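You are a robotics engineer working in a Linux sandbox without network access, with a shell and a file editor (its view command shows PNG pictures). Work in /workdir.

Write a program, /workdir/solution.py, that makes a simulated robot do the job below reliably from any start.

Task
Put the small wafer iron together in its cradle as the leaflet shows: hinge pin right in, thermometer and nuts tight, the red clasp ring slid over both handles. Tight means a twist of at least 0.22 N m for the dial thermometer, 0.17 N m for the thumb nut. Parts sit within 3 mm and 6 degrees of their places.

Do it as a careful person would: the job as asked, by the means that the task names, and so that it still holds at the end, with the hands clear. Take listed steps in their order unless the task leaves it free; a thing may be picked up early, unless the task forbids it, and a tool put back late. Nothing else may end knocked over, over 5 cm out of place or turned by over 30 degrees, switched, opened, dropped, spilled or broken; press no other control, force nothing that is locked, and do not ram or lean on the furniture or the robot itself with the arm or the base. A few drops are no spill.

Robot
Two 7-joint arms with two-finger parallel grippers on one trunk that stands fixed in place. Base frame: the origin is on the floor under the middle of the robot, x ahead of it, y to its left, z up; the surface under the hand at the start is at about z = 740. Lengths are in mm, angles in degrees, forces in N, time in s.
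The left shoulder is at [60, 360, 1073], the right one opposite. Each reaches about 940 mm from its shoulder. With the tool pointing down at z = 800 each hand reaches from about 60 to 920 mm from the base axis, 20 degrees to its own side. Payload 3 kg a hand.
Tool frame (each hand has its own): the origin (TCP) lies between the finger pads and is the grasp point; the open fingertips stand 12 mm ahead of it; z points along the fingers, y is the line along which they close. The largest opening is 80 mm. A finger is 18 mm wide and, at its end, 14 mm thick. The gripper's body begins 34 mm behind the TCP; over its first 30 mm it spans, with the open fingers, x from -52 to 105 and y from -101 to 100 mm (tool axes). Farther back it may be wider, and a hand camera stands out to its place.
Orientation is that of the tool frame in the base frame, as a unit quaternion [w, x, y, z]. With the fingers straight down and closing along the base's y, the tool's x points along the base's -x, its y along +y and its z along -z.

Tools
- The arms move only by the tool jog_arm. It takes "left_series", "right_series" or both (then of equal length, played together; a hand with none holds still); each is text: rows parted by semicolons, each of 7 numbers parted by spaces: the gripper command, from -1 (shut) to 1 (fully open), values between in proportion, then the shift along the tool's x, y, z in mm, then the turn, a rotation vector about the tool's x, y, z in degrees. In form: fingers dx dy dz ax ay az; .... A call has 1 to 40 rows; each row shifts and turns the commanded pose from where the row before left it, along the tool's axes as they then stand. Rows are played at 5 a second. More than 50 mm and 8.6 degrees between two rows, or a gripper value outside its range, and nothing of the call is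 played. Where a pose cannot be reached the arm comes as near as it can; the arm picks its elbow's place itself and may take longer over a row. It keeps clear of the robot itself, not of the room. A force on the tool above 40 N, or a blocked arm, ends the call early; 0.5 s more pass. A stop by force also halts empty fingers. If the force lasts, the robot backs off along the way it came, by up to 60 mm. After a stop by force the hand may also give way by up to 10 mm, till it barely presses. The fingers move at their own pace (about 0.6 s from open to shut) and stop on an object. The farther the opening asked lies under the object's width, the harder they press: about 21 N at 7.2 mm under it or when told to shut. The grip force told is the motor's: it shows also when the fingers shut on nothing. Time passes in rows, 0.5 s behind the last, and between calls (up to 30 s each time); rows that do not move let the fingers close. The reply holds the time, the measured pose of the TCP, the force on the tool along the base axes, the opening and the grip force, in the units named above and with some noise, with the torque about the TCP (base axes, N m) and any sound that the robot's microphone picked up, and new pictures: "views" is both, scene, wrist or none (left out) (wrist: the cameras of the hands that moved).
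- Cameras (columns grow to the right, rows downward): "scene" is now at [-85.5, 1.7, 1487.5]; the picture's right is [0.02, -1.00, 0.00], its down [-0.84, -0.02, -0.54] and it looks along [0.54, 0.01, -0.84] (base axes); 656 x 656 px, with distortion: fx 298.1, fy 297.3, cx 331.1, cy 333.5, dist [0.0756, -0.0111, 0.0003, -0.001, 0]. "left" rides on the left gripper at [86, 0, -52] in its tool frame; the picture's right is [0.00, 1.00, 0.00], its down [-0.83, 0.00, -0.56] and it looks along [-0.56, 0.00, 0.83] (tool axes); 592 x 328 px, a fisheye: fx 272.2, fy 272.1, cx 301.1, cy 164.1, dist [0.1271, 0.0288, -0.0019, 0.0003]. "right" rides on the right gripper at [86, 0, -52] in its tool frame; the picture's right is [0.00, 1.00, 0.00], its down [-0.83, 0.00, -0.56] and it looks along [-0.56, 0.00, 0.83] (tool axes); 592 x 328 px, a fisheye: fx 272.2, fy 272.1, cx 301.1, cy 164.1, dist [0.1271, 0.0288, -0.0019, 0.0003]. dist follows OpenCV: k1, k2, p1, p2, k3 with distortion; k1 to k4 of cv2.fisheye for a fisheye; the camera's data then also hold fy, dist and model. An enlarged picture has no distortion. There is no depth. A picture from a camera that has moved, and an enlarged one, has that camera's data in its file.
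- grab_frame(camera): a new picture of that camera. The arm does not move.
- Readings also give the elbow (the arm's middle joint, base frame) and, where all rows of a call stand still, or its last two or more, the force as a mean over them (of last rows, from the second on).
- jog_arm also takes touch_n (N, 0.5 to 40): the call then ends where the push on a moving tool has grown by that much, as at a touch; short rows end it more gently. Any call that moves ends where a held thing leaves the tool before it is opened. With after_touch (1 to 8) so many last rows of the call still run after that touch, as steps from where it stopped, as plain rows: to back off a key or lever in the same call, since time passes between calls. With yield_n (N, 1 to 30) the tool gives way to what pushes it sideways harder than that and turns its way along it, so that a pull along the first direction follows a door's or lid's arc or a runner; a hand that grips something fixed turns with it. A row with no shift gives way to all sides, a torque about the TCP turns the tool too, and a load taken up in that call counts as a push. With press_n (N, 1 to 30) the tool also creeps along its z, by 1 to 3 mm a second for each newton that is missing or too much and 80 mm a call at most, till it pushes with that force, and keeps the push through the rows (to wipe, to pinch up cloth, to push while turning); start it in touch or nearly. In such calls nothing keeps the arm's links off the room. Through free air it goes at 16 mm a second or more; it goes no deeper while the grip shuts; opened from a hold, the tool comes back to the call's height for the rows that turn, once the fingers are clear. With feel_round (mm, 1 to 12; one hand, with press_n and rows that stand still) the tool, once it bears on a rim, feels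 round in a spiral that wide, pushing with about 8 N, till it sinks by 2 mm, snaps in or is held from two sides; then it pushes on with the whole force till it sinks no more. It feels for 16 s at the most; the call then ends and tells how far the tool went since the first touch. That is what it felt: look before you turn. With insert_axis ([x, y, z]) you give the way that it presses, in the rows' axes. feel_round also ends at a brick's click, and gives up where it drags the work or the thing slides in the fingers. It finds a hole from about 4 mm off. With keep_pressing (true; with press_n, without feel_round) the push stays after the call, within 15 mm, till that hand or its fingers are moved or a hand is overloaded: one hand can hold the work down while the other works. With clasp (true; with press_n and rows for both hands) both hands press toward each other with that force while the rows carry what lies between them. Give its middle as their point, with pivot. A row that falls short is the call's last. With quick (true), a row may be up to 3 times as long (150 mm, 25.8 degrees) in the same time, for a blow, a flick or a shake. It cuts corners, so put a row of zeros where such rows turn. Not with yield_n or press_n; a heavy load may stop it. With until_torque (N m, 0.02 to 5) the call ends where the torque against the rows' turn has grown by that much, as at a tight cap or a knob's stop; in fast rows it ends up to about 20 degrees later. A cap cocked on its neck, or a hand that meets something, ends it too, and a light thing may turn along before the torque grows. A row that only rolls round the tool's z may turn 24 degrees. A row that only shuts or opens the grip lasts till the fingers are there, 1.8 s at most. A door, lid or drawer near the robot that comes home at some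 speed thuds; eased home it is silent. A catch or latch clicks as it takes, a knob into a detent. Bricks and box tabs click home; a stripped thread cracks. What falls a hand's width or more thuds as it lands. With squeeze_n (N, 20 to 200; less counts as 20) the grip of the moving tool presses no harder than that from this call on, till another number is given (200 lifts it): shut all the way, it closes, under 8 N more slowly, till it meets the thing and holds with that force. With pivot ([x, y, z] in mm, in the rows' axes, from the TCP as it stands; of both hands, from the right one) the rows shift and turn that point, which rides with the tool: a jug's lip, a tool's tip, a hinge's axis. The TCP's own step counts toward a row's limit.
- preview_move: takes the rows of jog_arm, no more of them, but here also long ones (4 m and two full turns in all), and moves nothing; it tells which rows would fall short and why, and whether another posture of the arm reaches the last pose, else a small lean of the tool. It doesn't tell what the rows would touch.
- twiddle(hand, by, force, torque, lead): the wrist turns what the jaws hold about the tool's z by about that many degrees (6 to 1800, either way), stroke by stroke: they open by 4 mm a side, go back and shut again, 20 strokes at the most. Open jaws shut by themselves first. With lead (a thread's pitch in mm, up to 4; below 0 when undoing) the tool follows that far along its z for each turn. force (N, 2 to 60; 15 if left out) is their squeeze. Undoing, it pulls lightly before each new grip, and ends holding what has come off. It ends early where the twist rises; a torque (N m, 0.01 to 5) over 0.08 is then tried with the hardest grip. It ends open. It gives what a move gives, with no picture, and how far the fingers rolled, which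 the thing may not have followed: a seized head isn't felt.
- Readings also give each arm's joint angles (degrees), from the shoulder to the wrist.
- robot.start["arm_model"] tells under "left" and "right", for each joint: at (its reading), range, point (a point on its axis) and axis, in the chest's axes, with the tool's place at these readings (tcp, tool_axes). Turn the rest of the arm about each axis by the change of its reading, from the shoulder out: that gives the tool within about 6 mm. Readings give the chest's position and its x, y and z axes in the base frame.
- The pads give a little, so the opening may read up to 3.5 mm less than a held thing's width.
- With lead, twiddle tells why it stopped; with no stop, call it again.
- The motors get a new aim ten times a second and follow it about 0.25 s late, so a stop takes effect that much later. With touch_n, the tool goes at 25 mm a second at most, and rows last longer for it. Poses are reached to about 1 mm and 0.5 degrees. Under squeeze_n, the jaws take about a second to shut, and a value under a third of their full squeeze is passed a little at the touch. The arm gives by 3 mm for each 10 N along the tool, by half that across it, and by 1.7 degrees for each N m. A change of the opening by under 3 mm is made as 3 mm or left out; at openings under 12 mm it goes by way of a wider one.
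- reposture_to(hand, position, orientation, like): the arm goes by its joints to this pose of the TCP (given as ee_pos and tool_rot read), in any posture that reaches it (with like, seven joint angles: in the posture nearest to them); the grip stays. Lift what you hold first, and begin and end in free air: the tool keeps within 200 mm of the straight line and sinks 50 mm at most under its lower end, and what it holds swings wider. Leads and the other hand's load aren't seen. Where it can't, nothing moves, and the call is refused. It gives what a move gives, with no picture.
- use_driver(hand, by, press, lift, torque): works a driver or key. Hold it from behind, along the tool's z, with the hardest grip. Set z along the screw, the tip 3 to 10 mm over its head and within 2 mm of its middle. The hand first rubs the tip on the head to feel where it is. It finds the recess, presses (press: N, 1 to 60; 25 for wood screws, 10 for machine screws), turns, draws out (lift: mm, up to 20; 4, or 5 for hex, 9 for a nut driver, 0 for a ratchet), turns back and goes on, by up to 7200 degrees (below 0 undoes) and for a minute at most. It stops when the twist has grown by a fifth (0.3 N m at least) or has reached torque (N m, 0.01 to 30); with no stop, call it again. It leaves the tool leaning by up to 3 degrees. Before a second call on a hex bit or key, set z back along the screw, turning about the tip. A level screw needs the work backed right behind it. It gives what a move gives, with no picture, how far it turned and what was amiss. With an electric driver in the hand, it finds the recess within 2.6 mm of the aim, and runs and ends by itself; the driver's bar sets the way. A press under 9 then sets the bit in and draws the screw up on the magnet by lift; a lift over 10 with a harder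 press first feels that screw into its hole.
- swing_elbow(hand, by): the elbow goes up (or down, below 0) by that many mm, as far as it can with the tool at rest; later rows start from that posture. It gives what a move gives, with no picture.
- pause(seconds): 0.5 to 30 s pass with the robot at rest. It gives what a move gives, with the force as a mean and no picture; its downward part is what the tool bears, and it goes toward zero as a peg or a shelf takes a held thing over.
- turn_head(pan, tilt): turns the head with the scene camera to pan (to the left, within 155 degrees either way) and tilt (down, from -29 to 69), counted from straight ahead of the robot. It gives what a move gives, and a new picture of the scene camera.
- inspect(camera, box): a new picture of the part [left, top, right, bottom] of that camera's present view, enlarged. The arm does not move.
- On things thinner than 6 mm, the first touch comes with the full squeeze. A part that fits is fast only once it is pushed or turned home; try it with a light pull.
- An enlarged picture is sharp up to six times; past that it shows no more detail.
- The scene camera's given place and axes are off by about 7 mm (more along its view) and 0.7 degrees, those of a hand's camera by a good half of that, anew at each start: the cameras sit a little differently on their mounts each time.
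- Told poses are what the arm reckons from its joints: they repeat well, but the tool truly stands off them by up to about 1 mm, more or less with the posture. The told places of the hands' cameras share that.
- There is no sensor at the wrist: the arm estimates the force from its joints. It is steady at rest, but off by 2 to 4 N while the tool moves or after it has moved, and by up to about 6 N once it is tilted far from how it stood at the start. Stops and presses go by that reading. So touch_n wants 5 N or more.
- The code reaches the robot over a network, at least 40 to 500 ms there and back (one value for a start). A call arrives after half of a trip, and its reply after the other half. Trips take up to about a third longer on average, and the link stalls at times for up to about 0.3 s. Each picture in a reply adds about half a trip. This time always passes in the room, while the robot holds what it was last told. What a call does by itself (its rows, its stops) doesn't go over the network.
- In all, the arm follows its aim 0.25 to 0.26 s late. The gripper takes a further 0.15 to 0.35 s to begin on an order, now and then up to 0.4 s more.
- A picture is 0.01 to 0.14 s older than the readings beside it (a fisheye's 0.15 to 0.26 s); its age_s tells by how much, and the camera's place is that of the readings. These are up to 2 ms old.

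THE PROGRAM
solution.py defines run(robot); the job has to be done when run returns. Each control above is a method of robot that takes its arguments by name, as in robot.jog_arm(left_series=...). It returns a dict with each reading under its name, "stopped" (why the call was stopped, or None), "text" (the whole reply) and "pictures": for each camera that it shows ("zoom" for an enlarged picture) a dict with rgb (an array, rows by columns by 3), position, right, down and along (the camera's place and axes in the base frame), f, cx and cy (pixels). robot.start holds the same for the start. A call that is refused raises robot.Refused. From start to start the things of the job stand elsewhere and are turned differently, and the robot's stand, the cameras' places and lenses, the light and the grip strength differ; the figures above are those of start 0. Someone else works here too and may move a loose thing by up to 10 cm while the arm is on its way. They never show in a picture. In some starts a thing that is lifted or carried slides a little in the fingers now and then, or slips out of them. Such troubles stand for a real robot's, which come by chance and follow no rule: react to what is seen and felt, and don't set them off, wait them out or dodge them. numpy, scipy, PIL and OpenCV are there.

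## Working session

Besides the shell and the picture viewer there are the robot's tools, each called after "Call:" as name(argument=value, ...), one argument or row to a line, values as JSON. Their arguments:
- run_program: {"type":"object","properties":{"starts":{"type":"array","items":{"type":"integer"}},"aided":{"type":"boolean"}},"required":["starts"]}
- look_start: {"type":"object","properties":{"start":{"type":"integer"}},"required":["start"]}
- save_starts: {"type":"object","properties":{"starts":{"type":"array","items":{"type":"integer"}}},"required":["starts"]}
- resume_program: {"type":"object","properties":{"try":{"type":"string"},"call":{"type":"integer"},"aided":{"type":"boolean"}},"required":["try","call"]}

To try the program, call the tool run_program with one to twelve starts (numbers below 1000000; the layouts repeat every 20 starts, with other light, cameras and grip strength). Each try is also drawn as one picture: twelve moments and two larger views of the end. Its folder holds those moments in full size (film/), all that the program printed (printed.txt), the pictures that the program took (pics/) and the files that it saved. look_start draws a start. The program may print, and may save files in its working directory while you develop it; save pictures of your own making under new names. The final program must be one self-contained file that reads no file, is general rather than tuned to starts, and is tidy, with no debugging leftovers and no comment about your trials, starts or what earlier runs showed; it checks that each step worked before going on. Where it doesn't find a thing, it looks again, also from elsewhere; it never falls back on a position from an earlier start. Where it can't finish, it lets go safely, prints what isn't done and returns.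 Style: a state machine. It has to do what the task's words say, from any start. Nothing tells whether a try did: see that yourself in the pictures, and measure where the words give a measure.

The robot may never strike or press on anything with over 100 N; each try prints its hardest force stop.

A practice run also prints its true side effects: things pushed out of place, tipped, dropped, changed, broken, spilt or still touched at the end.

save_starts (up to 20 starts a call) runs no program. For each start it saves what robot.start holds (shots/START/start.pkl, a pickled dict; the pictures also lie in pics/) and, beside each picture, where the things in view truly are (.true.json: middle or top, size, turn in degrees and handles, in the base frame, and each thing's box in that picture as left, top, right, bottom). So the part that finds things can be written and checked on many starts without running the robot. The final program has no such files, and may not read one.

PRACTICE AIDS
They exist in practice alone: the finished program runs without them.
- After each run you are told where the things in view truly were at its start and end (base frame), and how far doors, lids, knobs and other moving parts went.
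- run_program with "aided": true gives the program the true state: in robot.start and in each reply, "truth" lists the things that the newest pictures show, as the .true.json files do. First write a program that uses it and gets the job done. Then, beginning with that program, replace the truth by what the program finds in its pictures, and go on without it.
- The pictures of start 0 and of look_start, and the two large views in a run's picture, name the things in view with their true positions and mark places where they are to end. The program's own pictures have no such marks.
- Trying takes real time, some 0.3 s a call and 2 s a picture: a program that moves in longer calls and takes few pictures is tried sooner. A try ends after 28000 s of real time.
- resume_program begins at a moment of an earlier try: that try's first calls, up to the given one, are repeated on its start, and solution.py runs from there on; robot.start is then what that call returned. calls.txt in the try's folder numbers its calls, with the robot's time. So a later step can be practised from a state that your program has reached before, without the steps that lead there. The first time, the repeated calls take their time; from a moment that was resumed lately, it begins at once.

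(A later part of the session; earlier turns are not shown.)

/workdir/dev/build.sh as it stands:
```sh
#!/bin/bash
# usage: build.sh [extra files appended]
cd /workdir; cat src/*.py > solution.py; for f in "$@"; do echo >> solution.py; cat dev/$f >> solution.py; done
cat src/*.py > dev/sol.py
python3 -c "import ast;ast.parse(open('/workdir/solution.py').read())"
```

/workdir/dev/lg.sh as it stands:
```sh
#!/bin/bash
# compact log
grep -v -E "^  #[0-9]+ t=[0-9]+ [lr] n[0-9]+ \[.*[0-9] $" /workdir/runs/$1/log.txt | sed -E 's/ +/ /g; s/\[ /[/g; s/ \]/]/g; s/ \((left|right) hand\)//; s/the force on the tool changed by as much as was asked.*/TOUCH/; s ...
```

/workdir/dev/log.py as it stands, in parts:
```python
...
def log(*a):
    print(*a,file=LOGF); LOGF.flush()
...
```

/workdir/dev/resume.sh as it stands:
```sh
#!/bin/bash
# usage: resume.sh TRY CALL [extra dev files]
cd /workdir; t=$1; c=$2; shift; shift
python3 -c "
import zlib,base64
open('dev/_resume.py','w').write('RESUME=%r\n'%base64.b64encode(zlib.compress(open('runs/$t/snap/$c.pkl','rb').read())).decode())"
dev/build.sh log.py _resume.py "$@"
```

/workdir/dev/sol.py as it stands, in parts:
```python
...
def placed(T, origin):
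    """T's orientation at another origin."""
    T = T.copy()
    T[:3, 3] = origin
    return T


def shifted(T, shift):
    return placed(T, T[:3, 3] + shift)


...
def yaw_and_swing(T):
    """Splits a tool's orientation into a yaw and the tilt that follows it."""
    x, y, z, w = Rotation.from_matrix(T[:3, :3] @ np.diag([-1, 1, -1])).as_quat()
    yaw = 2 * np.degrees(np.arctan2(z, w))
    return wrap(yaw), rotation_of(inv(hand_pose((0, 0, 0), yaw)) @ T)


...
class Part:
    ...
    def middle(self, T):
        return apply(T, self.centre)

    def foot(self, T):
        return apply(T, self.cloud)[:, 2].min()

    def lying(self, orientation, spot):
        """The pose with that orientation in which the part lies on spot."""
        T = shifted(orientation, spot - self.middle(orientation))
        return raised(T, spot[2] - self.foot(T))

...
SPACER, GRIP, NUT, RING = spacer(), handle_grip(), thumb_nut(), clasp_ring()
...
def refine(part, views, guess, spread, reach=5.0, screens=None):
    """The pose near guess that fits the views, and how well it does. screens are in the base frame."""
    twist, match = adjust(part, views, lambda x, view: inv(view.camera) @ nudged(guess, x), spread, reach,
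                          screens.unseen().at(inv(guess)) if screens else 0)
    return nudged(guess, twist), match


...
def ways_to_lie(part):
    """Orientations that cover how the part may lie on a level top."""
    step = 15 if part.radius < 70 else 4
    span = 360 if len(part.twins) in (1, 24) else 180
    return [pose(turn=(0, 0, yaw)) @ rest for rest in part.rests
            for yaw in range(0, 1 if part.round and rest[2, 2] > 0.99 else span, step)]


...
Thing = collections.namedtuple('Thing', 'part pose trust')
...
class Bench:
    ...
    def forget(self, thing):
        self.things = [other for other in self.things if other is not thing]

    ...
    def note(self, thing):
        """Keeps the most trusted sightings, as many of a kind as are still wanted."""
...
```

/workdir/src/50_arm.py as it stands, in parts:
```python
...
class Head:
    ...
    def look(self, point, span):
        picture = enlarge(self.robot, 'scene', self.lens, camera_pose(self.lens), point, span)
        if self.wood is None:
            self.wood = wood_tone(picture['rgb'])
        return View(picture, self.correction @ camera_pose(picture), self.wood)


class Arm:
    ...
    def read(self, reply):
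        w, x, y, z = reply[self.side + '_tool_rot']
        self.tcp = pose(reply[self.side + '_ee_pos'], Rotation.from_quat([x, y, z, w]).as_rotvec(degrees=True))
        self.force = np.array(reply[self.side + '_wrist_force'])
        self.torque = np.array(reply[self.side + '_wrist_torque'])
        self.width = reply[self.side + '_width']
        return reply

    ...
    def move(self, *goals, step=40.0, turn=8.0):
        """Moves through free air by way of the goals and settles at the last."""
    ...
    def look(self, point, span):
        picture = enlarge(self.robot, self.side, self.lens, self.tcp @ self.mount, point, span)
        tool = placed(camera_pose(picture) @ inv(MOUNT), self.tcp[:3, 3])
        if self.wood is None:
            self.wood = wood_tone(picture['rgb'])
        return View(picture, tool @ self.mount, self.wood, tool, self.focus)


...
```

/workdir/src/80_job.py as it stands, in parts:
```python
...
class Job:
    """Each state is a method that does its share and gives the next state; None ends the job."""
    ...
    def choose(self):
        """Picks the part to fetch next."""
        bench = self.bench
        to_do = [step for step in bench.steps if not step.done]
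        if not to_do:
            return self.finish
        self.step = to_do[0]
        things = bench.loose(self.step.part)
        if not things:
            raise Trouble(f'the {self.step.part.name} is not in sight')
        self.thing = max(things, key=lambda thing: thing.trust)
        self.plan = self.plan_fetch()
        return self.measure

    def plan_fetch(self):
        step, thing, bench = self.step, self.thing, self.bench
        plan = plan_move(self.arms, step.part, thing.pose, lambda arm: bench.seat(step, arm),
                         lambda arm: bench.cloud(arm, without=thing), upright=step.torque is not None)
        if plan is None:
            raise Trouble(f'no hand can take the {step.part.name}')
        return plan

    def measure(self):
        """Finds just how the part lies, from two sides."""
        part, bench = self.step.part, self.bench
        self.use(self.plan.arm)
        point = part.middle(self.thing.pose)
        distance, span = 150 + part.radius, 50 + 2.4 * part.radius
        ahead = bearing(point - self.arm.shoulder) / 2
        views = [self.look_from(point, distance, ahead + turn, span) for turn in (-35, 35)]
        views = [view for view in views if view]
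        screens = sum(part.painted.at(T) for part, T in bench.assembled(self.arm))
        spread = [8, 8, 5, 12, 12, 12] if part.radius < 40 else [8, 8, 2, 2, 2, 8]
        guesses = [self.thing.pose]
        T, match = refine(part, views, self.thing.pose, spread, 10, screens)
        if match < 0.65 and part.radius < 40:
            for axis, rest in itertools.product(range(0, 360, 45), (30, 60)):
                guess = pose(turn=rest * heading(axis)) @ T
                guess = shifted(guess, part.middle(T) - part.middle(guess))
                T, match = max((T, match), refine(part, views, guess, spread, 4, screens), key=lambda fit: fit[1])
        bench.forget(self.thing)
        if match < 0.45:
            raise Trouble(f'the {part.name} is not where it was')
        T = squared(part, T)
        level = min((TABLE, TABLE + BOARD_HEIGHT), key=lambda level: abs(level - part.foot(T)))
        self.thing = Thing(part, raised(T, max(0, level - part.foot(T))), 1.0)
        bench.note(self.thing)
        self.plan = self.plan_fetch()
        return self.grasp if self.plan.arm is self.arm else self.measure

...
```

View /tmp/m.png

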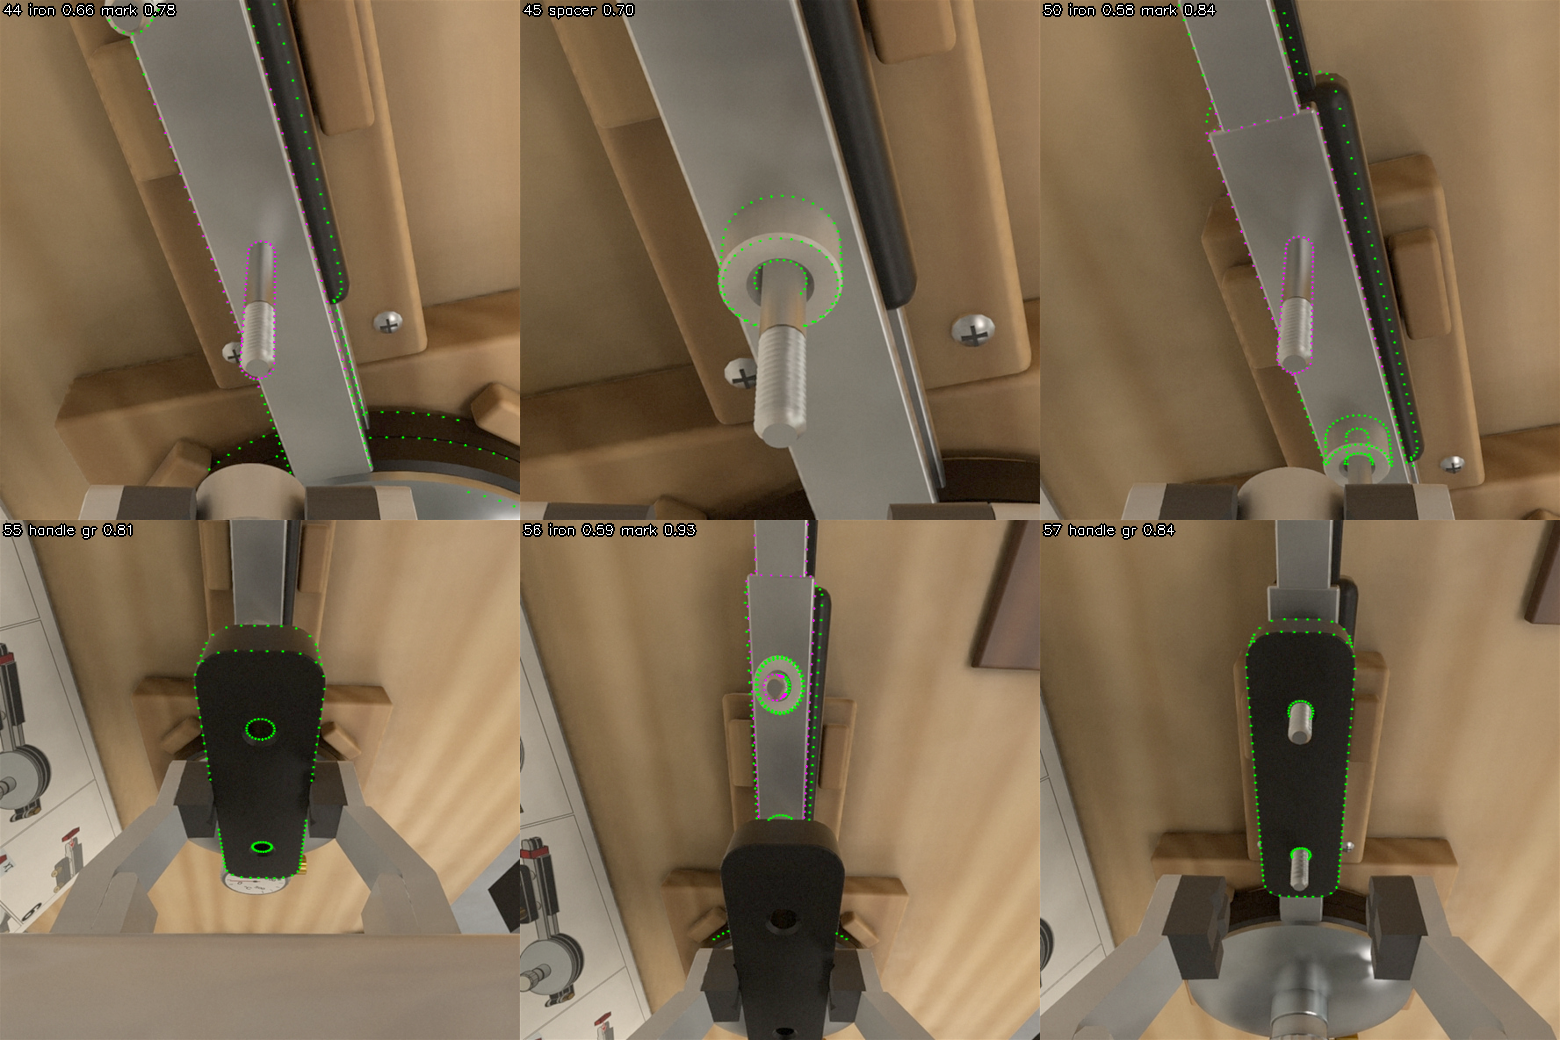

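```bash
cd /workdir; python3 - <<'E'
p='src/80_job.py'; s=open(p).read()
a=s.index("        guesses = [self.thing.pose]\n"); b=s.index("        bench.forget(self.thing)\n        if match < 0.45")
s=s[:a]+'''        T, match = refine(part, views, self.thing.pose, spread, 10, screens)
        for way in ways_to_lie(part)[::2] if part.radius < 20 else ():
            guess = shifted(way, part.middle(T) - part.middle(way))
            T, match = max((T, match), refine(part, views, guess, spread, 4, screens), key=lambda fit: fit[1])
'''+s[b:]
s=s.replace("""        self.plan = self.plan_fetch()
        return self.measure
""","""        if self.step.part.radius < 20:
            part=self.step.part; bench.forget(self.thing)
            self.thing = Thing(part, part.lying(part.rests[part is RING], np.r_[part.middle(self.thing.pose)[:2], part.foot(self.thing.pose)]), 1); bench.note(self.thing)
        self.plan = self.plan_fetch()
        return self.measure
""")
open(p,'w').write(s)
E
cat > dev/h1.py <<'E'
_lg=Job.let_go
def let_go(self):
    if self.step.torque: self.arm.look(self.arm.tcp[:3,3],80)
    return _lg(self)
Job.let_go=let_go
E
dev/resume.sh 019_start20 176 h1.py
```

```text
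(no output)
```

Call:
resume_program(
  try="019_start20",
  call=176,
)

```text
start 20: the program ran to its end; ended at 879 s after 68 calls; force stops 0; side effects: none; picture: runs/020_start20/film.png
truly, at the start (base frame, mm): upper baking plate middle [404.0, 263.0, 766.0], turned 86.0 degrees; hinge pin middle [424.0, -180.0, 756.0], turned -90.0 degrees; heat cover middle [663.0, 319.0, 751.0], turned -4.0 degrees; handle grip middle [588.0, -387.0, 747.0], turned 124.0 degrees; clasp ring middle [447.0, -456.0, 754.0], turned 149.0 degrees; heat spacer middle [364.0, -48.0, 745.0], turned -113.0 degrees; heat spacer middle [477.0, -66.0, 745.0], turned -14.0 degrees; dial thermometer middle [643.0, -254.0, 752.0], turned 140.0 degrees; thumb nut middle [457.0, -250.0, 754.0], turned -90.0 degrees; thumb nut middle [414.0, -399.0, 746.0], turned 157.0 degrees; small iron lower half middle [592.0, -5.0, 779.0], turned -90.0 degrees; iron parts board middle [427.0, -245.0, 746.0], turned -90.0 degrees; leaflet middle [823.0, -14.0, 873.0], turned -95.0 degrees
truly, at the end (base frame, mm): upper baking plate middle [592.0, -5.0, 801.0], turned -90.0 degrees; hinge pin middle [582.0, 171.0, 784.0], turned -90.0 degrees; heat cover middle [591.0, 77.0, 799.0], turned -34.0 degrees; handle grip middle [593.0, -97.0, 805.0], turned 90.0 degrees; clasp ring middle [594.0, -165.0, 778.0], turned -89.0 degrees; heat spacer middle [593.0, -128.0, 793.0], turned -128.0 degrees; heat spacer middle [593.0, -67.0, 793.0], turned 16.0 degrees; dial thermometer middle [591.0, 78.0, 822.0], turned 153.0 degrees; thumb nut middle [638.0, -134.0, 752.0], turned 70.0 degrees; thumb nut middle [592.0, -67.0, 818.0], turned 170.0 degrees; gas knob middle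 [371.0, 635.0, 768.0], turned -90.0 degrees; burner cup middle [467.0, 605.0, 766.0], turned -90.0 degrees; burner cap middle [412.0, 535.0, 748.0], turned -90.0 degrees; knob rest middle [377.0, 635.0, 746.0], turned -90.0 degrees; pan support middle [542.0, 577.0, 775.0], turned -90.0 degrees; pan support middle [582.0, 577.0, 775.0], turned -90.0 degrees
truly, parts that move: take-home box lid flap turns from 90 (shut) to 0 (open) degrees: 0 at the start, 0 to 0 on the way, 0 at the end; take-home box lid turns from 90 (shut) to 0 (open) degrees: 0 at the start, 0 to 0 on the way, 0 at the end; take-home box right lid wing turns from 90 (shut) to 0 (open) degrees: 0 at the start, 0 to 0 on the way, 0 at the end
```

```bash
cd /workdir; dev/lg.sh 020_start20 250 | awk '/fit/{k=$2 $3 $4 $5; c[k]++; if(c[k]>1){m[k]=m[k]" "$NF; last=k; next}} {if(last){print "   more:" m[last]; last=""}; print}'
```

```text
== choose handle grip (call 176)
 plan thumb nut 0.1s right 0.1 open 36.5 take [406. -396. 755.] yaw 45 sw [0. 0.] put [594. -69. 827.] yaw 76 sw [0. 0.]
== measure thumb nut (call 176)
 fit thumb nut [58, 59] [7.65 -2.33 -0.46 -0.1 -0.51 -0.32] 0.82
   more: 0.85 0.41 0.44 0.35 0.45 0.47 0.38
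 plan thumb nut 0.1s right 0.1 open 36.5 take [414. -399. 755.] yaw 45 sw [0. -0.] put [594. -69. 827.] yaw 76 sw [0. 0.]
== grasp thumb nut (call 180)
 fit thumb nut [60] [-0.98 -0.66 -0.02 -0. -0. -0.] 0.95
 #184 t=541 r n13 {'touch_n': 8} [412.9 -399.3 756.1] err [0.36 -0.05 1.02] [0.2 0.2 0.3] F [0.6 0.4 1.8] w 35.4 0.1 
== insert thumb nut (call 186)
 fit thumb nut [61] [0.13 -0.14 0.64 -0.05 0.22 0.] 0.96
 track [62] [-0.25 -0.56 0.07] [-0.03 -0. -0.] 0.36 3.0s
 fit mark [62] [-0.18 -0.33 -0.01 0. -0. -0.] 0.93
 #192 t=559 r n21 {'touch_n': 7.0} [594.2 -69.4 834.5] err [0.05 -0.35 16.] [-0. -0. 0.5] F [1.5 0.1 0.7] w 21.6 41.4 stopped in row 14: TOUCH
== tighten thumb nut (call 192)
 #193 t=624 twiddle {'hand': 'right', 'by': 1800, 'lead': 1.0, 'torque': 0.238} | fingers rolled: 1080.0 | strokes: 7
 #194 t=687 twiddle {'hand': 'right', 'by': 1800, 'lead': 1.0, 'torque': 0.238} | fingers rolled: 900.0 | strokes: 6
 #195 t=746 twiddle {'hand': 'right', 'by': 1800, 'lead': 1.0, 'torque': 0.238} | fingers rolled: 415.0 | strokes: 6 | stopped: the twist at the wrist rose to the torque asked for
== let_go thumb nut (call 195)
== check thumb nut (call 198)
 fit thumb nut [64] [-0.45 0.45 0.23 0.05 -0.08 0.] 0.25
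== choose thumb nut (call 199)
 plan thumb nut 0.1s left 0.1 open 36.5 take [451. -247. 763.] yaw -105 sw [0. 0.] put [593. -130. 827.] yaw -90 sw [-0. 0.]
== measure thumb nut (call 199)
 fit thumb nut [65, 66] [5.89 -3.41 -0.7 -0.56 -0.44 1.47] 0.88
   more: 0.87 0.48 0.36 0.31 0.46 0.46 0.43
 plan thumb nut 0.1s left 0.1 open 36.5 take [457. -251. 763.] yaw -105 sw [-0. -0.] put [593. -130. 827.] yaw -90 sw [-0. 0.]
== grasp thumb nut (call 204)
 fit thumb nut [67] [-0.53 0.66 -0.01 0. -0. 0.] 0.94
 #208 t=775 l n13 {'touch_n': 8} [456. -249.7 762.9] err [-0.23 0.17 -0.19] [-0.1 0.1 0.] F [1.5 -0.4 2.] w 38.2 0.1 
== insert thumb nut (call 210)
 fit thumb nut [68] [0.07 -0.58 1.05 -0.28 -0.03 0.] 0.96
 track [69] [-3.59 -0.9 0.] [0.02 -0. -0.16] 0.34 3.9s
 fit mark [69] [-0.09 0.14 -0. 0. -0. -0.] 0.23
 #216 t=791 l n21 {'touch_n': 7.0} [593.8 -130. 841.] err [-0.01 -0.02 23.63] [-0. 0.4 -0.1] F [3. -1.4 2.] w 22.1 42.5 stopped in row 10: TOUCH
== tighten thumb nut (call 216)
 #217 t=814 twiddle {'hand': 'left', 'by': 1800, 'lead': 1.0, 'torque': 0.238} | fingers rolled: 130.0 | strokes: 2 | stopped: the grip shut on nothing
== let_go thumb nut (call 217)
== check thumb nut (call 220)
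 fit thumb nut [71] [-0.43 -0.52 0.03 0.14 -0.07 -0.] 0.11
== choose thumb nut (call 221)
 plan clasp ring 0.8s right 5.2 open 37.6 take [442. -464. 765.] yaw 0 sw [-0. -15.] put [595. -172. 789.] yaw 91 sw [0. -15.]
== measure clasp ring (call 221)
 fit clasp ring [72, 73] [-2.12 7.07 -0.26 1.35 9.31 16.1] 0.22
   more: 0.18 0.26 0.36 0.39 0.24 0.31 0.34 0.27 0.33 0.33 0.39 0.78 0.25 0.64 0.57 0.59 0.23 0.24
 plan clasp ring 0.9s right 5.6 open 37.6 take [441. -453. 765.] yaw -33 sw [0. -15.] put [595. -172. 789.] yaw 91 sw [0. -15.]
== grasp clasp ring (call 226)
 fit clasp ring [74] [-0.34 0.2 -0.03 -0. 0. 0.39] 0.94
 #230 t=842 r n13 {'touch_n': 8} [441.5 -453.2 764.8] err [0.57 -0.19 0.18] [-0.3 0. 0.4] F [0.3 -1.4 1.3] w 37.7 0.1 
== insert clasp ring (call 232)
 fit clasp ring [75] [-0.09 0.28 0.6 0.05 0.81 0.07] 0.82
 track [76] [-3.1 -1.17 0.23] [-0.02 0. -0.09] 0.37 3.3s
 fit mark [76] [-0.46 -0.01 -0. 0. -0. -0.] 0.67
 #238 t=862 r n32 {'touch_n': 20} [595.4 -201.3 789.] err [0.75 -39.54 -0.67] [-0.6 0. 0.1] F [0.7 -3.5 1.] w 23.2 42.0 stopped in row 13: TOUCH
 #239 t=868 r n5 {'press_n': 8, 'feel_round': 4, 'insert_axis': [np.float64(-0.9615780601837434), np.float64(-0.00786555887634795), np.float64(0.27441896282296285)]} [593.2 -171.9 789.3] err [-1.99 29.4 -0.38] [-1. -0.2 -1.] F [1.2 -2. 0.8] w 23.2 41
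 #240 t=870 r n7 {'touch_n': 20} [594. -171.8 789.3] err [-0.65 -10.04 -0.37] [-0.5 -0.1 -0.9] F [1.7 -3.7 0.8] w 23.2 41.7 stopped in row 7: TOUCH
== let_go clasp ring (call 240)
== check clasp ring (call 242)
 fit clasp ring [77] [-1.13 -0.45 -0.16 0.67 0.27 -0.11] 0.9
== choose clasp ring (call 243)
== finish clasp ring (call 243)
```

```bash
cd /workdir; python3 dev/vw.py 020_start20 62 64 69 75 76 77 -c 3 -s 520
```

```text
(no output)
```

View /tmp/m.png

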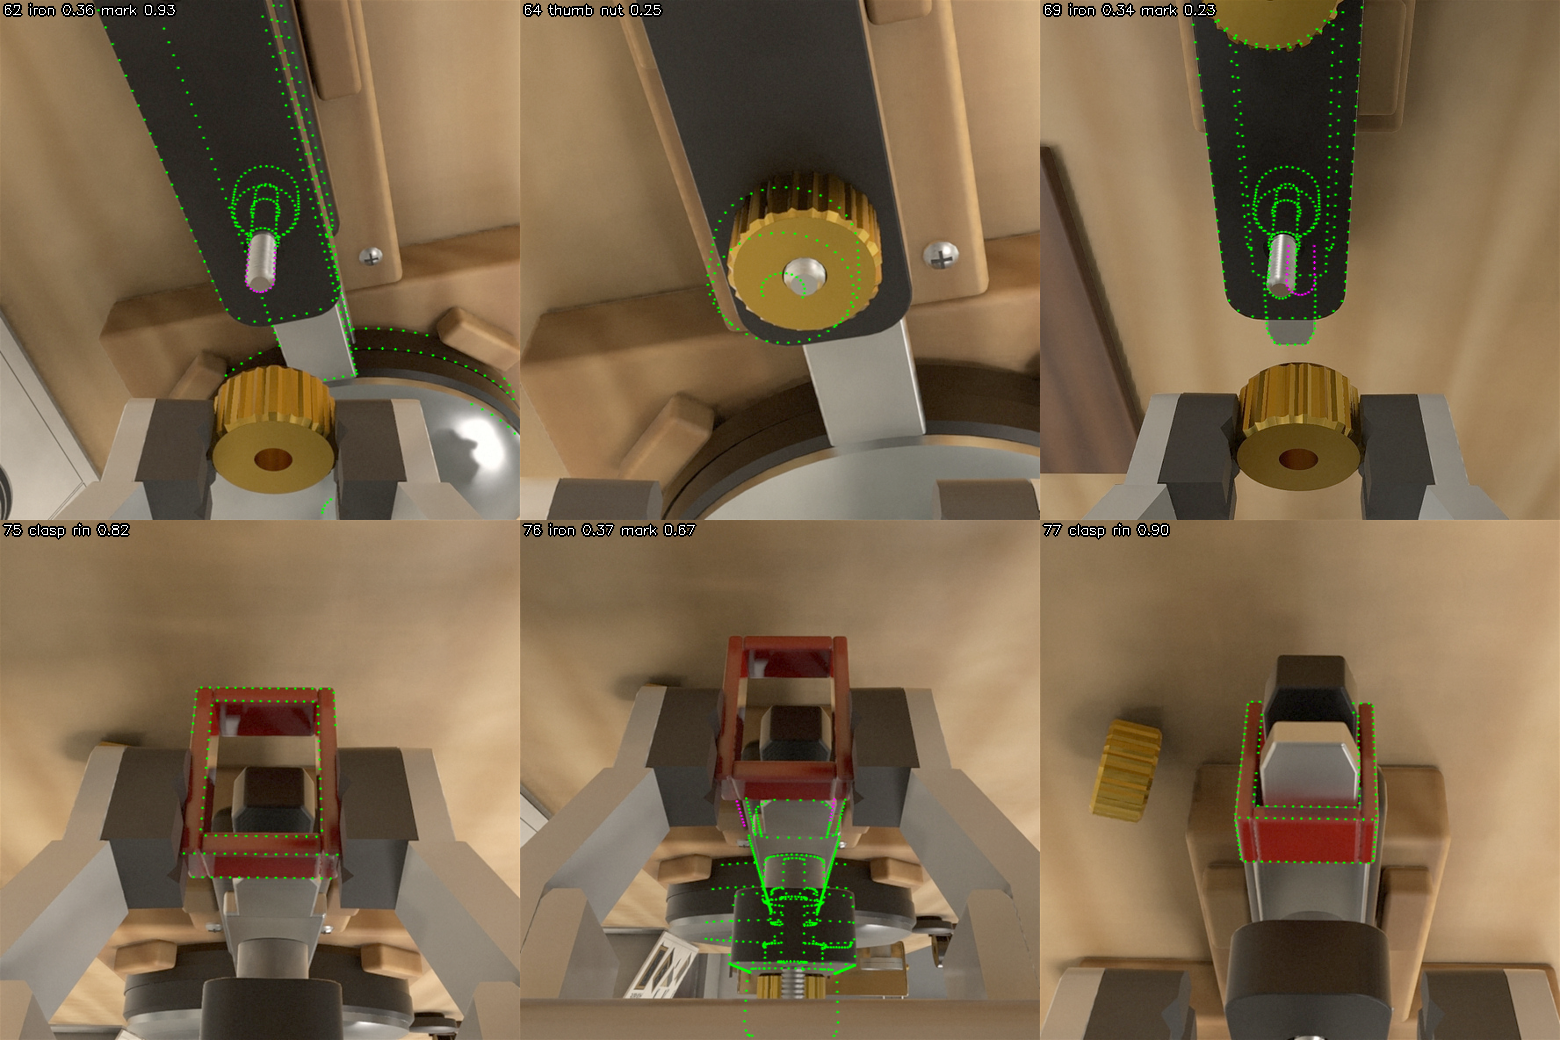

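```bash
cd /workdir; cat > dev/h1.py <<'E'
def HOOK(job,state):
    arm=job.arm
    def tw(**k):
        r=arm.read(job.robot.twiddle(hand=arm.side,**k)); arm.aim,arm.opening=arm.tcp,arm.width
        log('   ->',arm.tcp[:3,3],yaw_and_swing(arm.tcp)[0].round(),arm.width); return r
    T=arm.aim
    def pic():
        arm.opening=60
        arm.move(placed(T,arm.tcp[:3,3])); arm.look(arm.tcp[:3,3],70)
    pic()
    for t in TORQUES:
        tw(by=90,lead=1.0,torque=t); pic()
    return None
TORQUES=(0.22,0.3,0.36,0.44,0.55,0.7,1.0)
E
ls runs/019_start20/snap | tr '\n' ' '; dev/resume.sh 019_start20 113 h1.py
```

```text
116.pkl 120.pkl 126.pkl 134.pkl 136.pkl 137.pkl 141.pkl 147.pkl 153.pkl 155.pkl 156.pkl 160.pkl 166.pkl 173.pkl 175.pkl 176.pkl Traceback (most recent call last):
  File "<string>", line 3, in <module>
    open('dev/_resume.py','w').write('RESUME=%r\n'%base64.b64encode(zlib.compress(open('runs/019_start20/snap/113.pkl','rb').read())).decode())
                                                                                  ~~~~^^^^^^^^^^^^^^^^^^^^^^^^^^^^^^^^^^^^^^
FileNotFoundError: [Errno 2] No such file or directory: 'runs/019_start20/snap/113.pkl'
```

Call:
resume_program(
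  try="020_start20",
  call=113,
)

```text
start 20: the program crashed; ended at 383 s after 0 calls; force stops 0; side effects: none; picture: runs/021_start20/film.png
truly, at the start (base frame, mm): upper baking plate middle [404.0, 263.0, 766.0], turned 86.0 degrees; hinge pin middle [424.0, -180.0, 756.0], turned -90.0 degrees; heat cover middle [663.0, 319.0, 751.0], turned -4.0 degrees; handle grip middle [588.0, -387.0, 747.0], turned 124.0 degrees; clasp ring middle [447.0, -456.0, 754.0], turned 149.0 degrees; heat spacer middle [364.0, -48.0, 745.0], turned -113.0 degrees; heat spacer middle [477.0, -66.0, 745.0], turned -14.0 degrees; dial thermometer middle [643.0, -254.0, 752.0], turned 140.0 degrees; thumb nut middle [457.0, -250.0, 754.0], turned -90.0 degrees; thumb nut middle [414.0, -399.0, 746.0], turned 157.0 degrees; small iron lower half middle [592.0, -5.0, 779.0], turned -90.0 degrees; iron parts board middle [427.0, -245.0, 746.0], turned -90.0 degrees; leaflet middle [823.0, -14.0, 873.0], turned -95.0 degrees
truly, at the end (base frame, mm): upper baking plate middle [593.0, -6.0, 801.0], turned -89.0 degrees; hinge pin middle [582.0, 170.0, 784.0], turned -90.0 degrees; heat cover middle [593.0, 75.0, 799.0], turned -33.0 degrees; handle grip middle [588.0, -387.0, 747.0], turned 124.0 degrees; clasp ring middle [447.0, -456.0, 754.0], turned 149.0 degrees; heat spacer middle [364.0, -48.0, 745.0], turned -113.0 degrees; heat spacer middle [477.0, -66.0, 745.0], turned -14.0 degrees; dial thermometer middle [592.0, 76.0, 822.0], turned 153.0 degrees; thumb nut middle [457.0, -250.0, 754.0], turned -90.0 degrees; thumb nut middle [414.0, -399.0, 746.0], turned 157.0 degrees; small iron lower half middle [592.0, -5.0, 779.0], turned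 -90.0 degrees; leaflet middle [823.0, -14.0, 873.0], turned -95.0 degrees; gas knob middle [371.0, 635.0, 768.0], turned -90.0 degrees; burner cup middle [467.0, 605.0, 766.0], turned -90.0 degrees; burner cap middle [412.0, 535.0, 748.0], turned -90.0 degrees; knob rest middle [377.0, 635.0, 746.0], turned -90.0 degrees
Traceback (most recent call last):
  File "solution.py", line 1371, in run
    else: job=Job(Spy(robot)); state=job.find_iron
              ~~~^^^^^^^^^^^^
  File "solution.py", line 984, in __init__
    self.arms = [Arm(robot, 'left'), Arm(robot, 'right')]
                 ~~~^^^^^^^^^^^^^^^
  File "solution.py", line 642, in __init__
    self.lens = robot.start['pictures'][side]
                ~~~~~~~~~~~~~~~~~~~~~~~^^^^^^
KeyError: 'left'
```

```bash
cd /workdir; sed -i 's/^    arm=job.arm$/    arm=job.arm; arm.read(job.robot.start); arm.aim,arm.opening=arm.tcp,arm.width/' dev/h1.py; dev/resume.sh 019_start20 116 h1.py
```

```text
(no output)
```

Call:
resume_program(
  try="020_start20",
  call=113,
)

```text
start 20: the program ran to its end; ended at 492 s after 23 calls; force stops 0; side effects: none; picture: runs/022_start20/film.png
truly, at the start (base frame, mm): upper baking plate middle [404.0, 263.0, 766.0], turned 86.0 degrees; hinge pin middle [424.0, -180.0, 756.0], turned -90.0 degrees; heat cover middle [663.0, 319.0, 751.0], turned -4.0 degrees; handle grip middle [588.0, -387.0, 747.0], turned 124.0 degrees; clasp ring middle [447.0, -456.0, 754.0], turned 149.0 degrees; heat spacer middle [364.0, -48.0, 745.0], turned -113.0 degrees; heat spacer middle [477.0, -66.0, 745.0], turned -14.0 degrees; dial thermometer middle [643.0, -254.0, 752.0], turned 140.0 degrees; thumb nut middle [457.0, -250.0, 754.0], turned -90.0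 degrees; thumb nut middle [414.0, -399.0, 746.0], turned 157.0 degrees; small iron lower half middle [592.0, -5.0, 779.0], turned -90.0 degrees; iron parts board middle [427.0, -245.0, 746.0], turned -90.0 degrees; leaflet middle [823.0, -14.0, 873.0], turned -95.0 degrees
truly, at the end (base frame, mm): upper baking plate middle [587.0, -6.0, 801.0], turned -92.0 degrees; hinge pin middle [580.0, 170.0, 784.0], turned -92.0 degrees; heat cover middle [590.0, 76.0, 799.0], turned -36.0 degrees; handle grip middle [588.0, -387.0, 747.0], turned 124.0 degrees; clasp ring middle [447.0, -456.0, 754.0], turned 149.0 degrees; heat spacer middle [364.0, -48.0, 745.0], turned -113.0 degrees; heat spacer middle [477.0, -66.0, 745.0], turned -14.0 degrees; dial thermometer middle [590.0, 76.0, 822.0], turned 140.0 degrees; thumb nut middle [457.0, -250.0, 754.0], turned -90.0 degrees; thumb nut middle [414.0, -399.0, 746.0], turned 157.0 degrees; small iron lower half middle [592.0, -4.0, 779.0], turned -90.0 degrees; leaflet middle [823.0, -14.0, 873.0], turned -95.0 degrees; gas knob middle [371.0, 635.0, 768.0], turned -90.0 degrees; burner cup middle [467.0, 605.0, 766.0], turned -90.0 degrees; burner cap middle [412.0, 535.0, 748.0], turned -90.0 degrees; knob rest middle [377.0, 635.0, 746.0], turned -90.0 degrees
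```

```bash
cd /workdir; dev/lg.sh 022_start20 250; python3 dev/vw.py 022_start20 40-47 -c 4 -s 400 -raw
```

```text
 #119 t=399 twiddle {'hand': 'right', 'by': 90, 'lead': 1.0, 'torque': 0.22} | fingers rolled: 2.0 | strokes: 2 | stopped: the twist at the wrist rose to the torque asked for
 -> [592.2 75.5 835.5] 119.0 65.1
 #122 t=416 twiddle {'hand': 'right', 'by': 90, 'lead': 1.0, 'torque': 0.3} | fingers rolled: 2.0 | strokes: 2 | stopped: the twist at the wrist rose to the torque asked for
 -> [592. 75.1 834.9] 117.0 65.1
 #125 t=432 twiddle {'hand': 'right', 'by': 90, 'lead': 1.0, 'torque': 0.36} | fingers rolled: 2.0 | strokes: 2 | stopped: the twist at the wrist rose to the torque asked for
 -> [591.4 74.6 834.5] 116.0 65.1
 #128 t=448 twiddle {'hand': 'right', 'by': 90, 'lead': 1.0, 'torque': 0.44} | fingers rolled: 2.0 | strokes: 2 | stopped: the twist at the wrist rose to the torque asked for
 -> [590.4 74.8 834.4] 112.0 65.1
 #131 t=464 twiddle {'hand': 'right', 'by': 90, 'lead': 1.0, 'torque': 0.55} | fingers rolled: 2.0 | strokes: 2 | stopped: the twist at the wrist rose to the torque asked for
 -> [590.2 75.4 834.9] 115.0 64.9
 #134 t=475 twiddle {'hand': 'right', 'by': 90, 'lead': 1.0, 'torque': 0.7} | fingers rolled: 90.0 | strokes: 2
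 -> [589.7 76.3 834.9] 34.0 65.1
 #137 t=488 twiddle {'hand': 'right', 'by': 90, 'lead': 1.0, 'torque': 1.0} | fingers rolled: 90.0 | strokes: 2
 -> [590.2 76.4 835.5] 34.0 65.1
```

View /tmp/m.png

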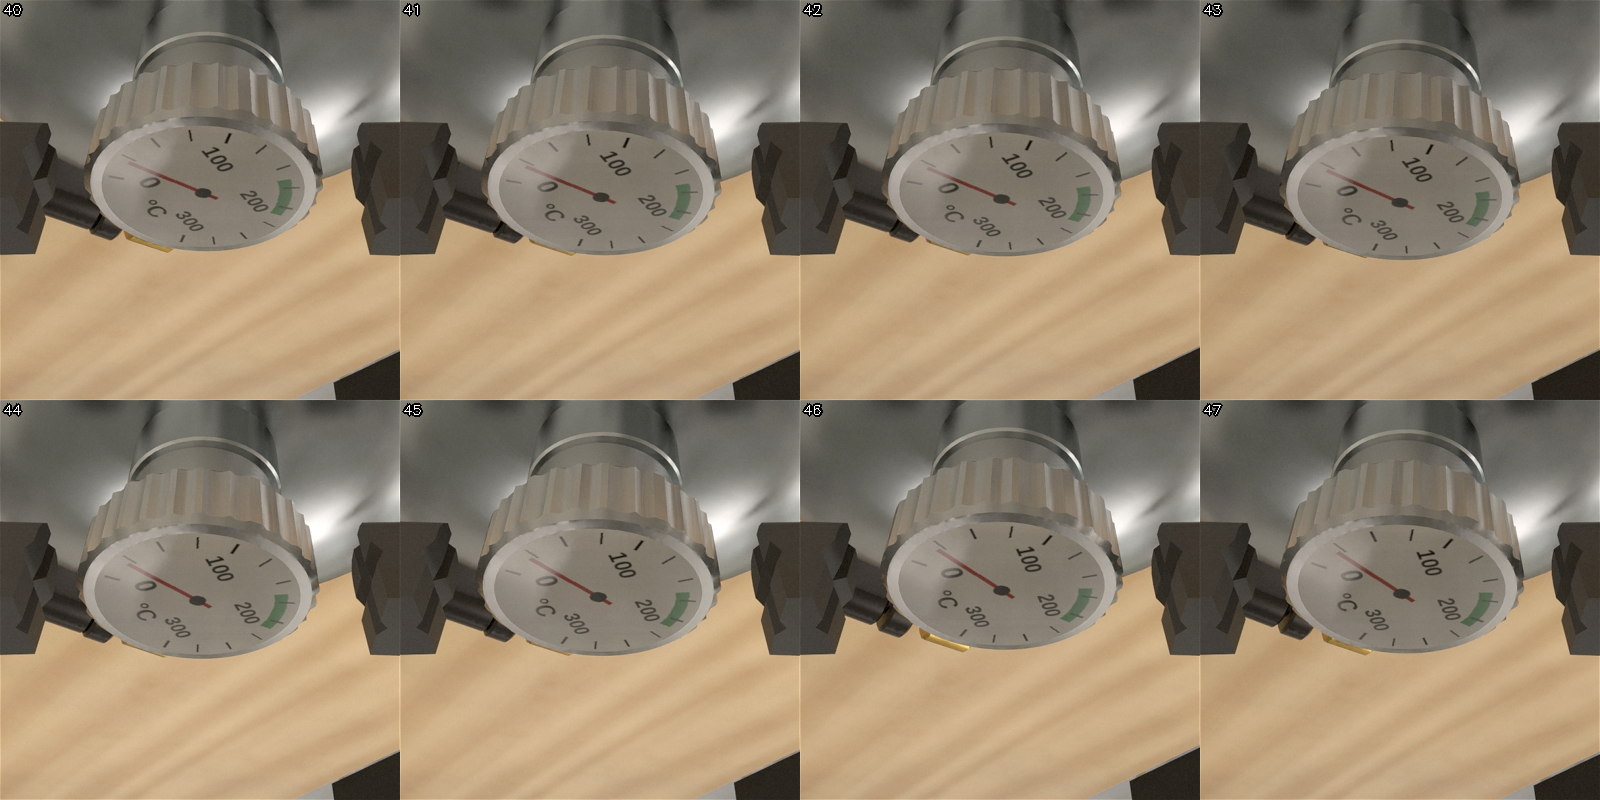

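```bash
cd /workdir; ls; wc -l src/*.py dev/*; ls runs | tail -30
```

```text
dev
pics
runs
shots
solution.py
src
start0
    91 src/10_geometry.py
   116 src/20_shapes.py
   148 src/30_models.py
   233 src/40_views.py
   152 src/50_arm.py
   130 src/60_plans.py
    79 src/70_bench.py
   327 src/80_job.py
     1 dev/_resume.py
    49 dev/ba.py
     5 dev/build.sh
    31 dev/cal.pkl
    38 dev/d1.py
    56 dev/dimfit.py
     7 dev/dm.py
    14 dev/e1.py
    26 dev/e2.py
    19 dev/e3.py
    34 dev/e4.py
    22 dev/e5.py
    81 dev/explib.py
    26 dev/f1.py
    36 dev/f2.py
    32 dev/f3.py
   129 dev/fit0.py
    16 dev/g1.py
    38 dev/g2.py
    75 dev/g3.py
    14 dev/h1.py
     3 dev/lg.sh
    98 dev/log.py
    90 dev/lower.pkl
    17 dev/mont.py
    26 dev/off.py
    27 dev/ofl.py
     7 dev/resume.sh
  1276 dev/sol.py
    14 dev/t1.py
     8 dev/t2.py
    10 dev/t3.py
    13 dev/t4.py
    26 dev/t5.py
    26 dev/t6.py
    38 dev/vw.py
  3704 total
002_start0
003_start0
004_start0
005_start0
006_start0
007_start16
008_start22
008_start26
008_start28
008_start31
008_start34
008_start35
009_start20
009_start35
010_start20
010_start35
011_start20
012_start20
013_start20
014_start20
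015_start20
016_start20
016_start27
017_start20
018_start20
019_start20
020_start20
021_start20
022_start20
```

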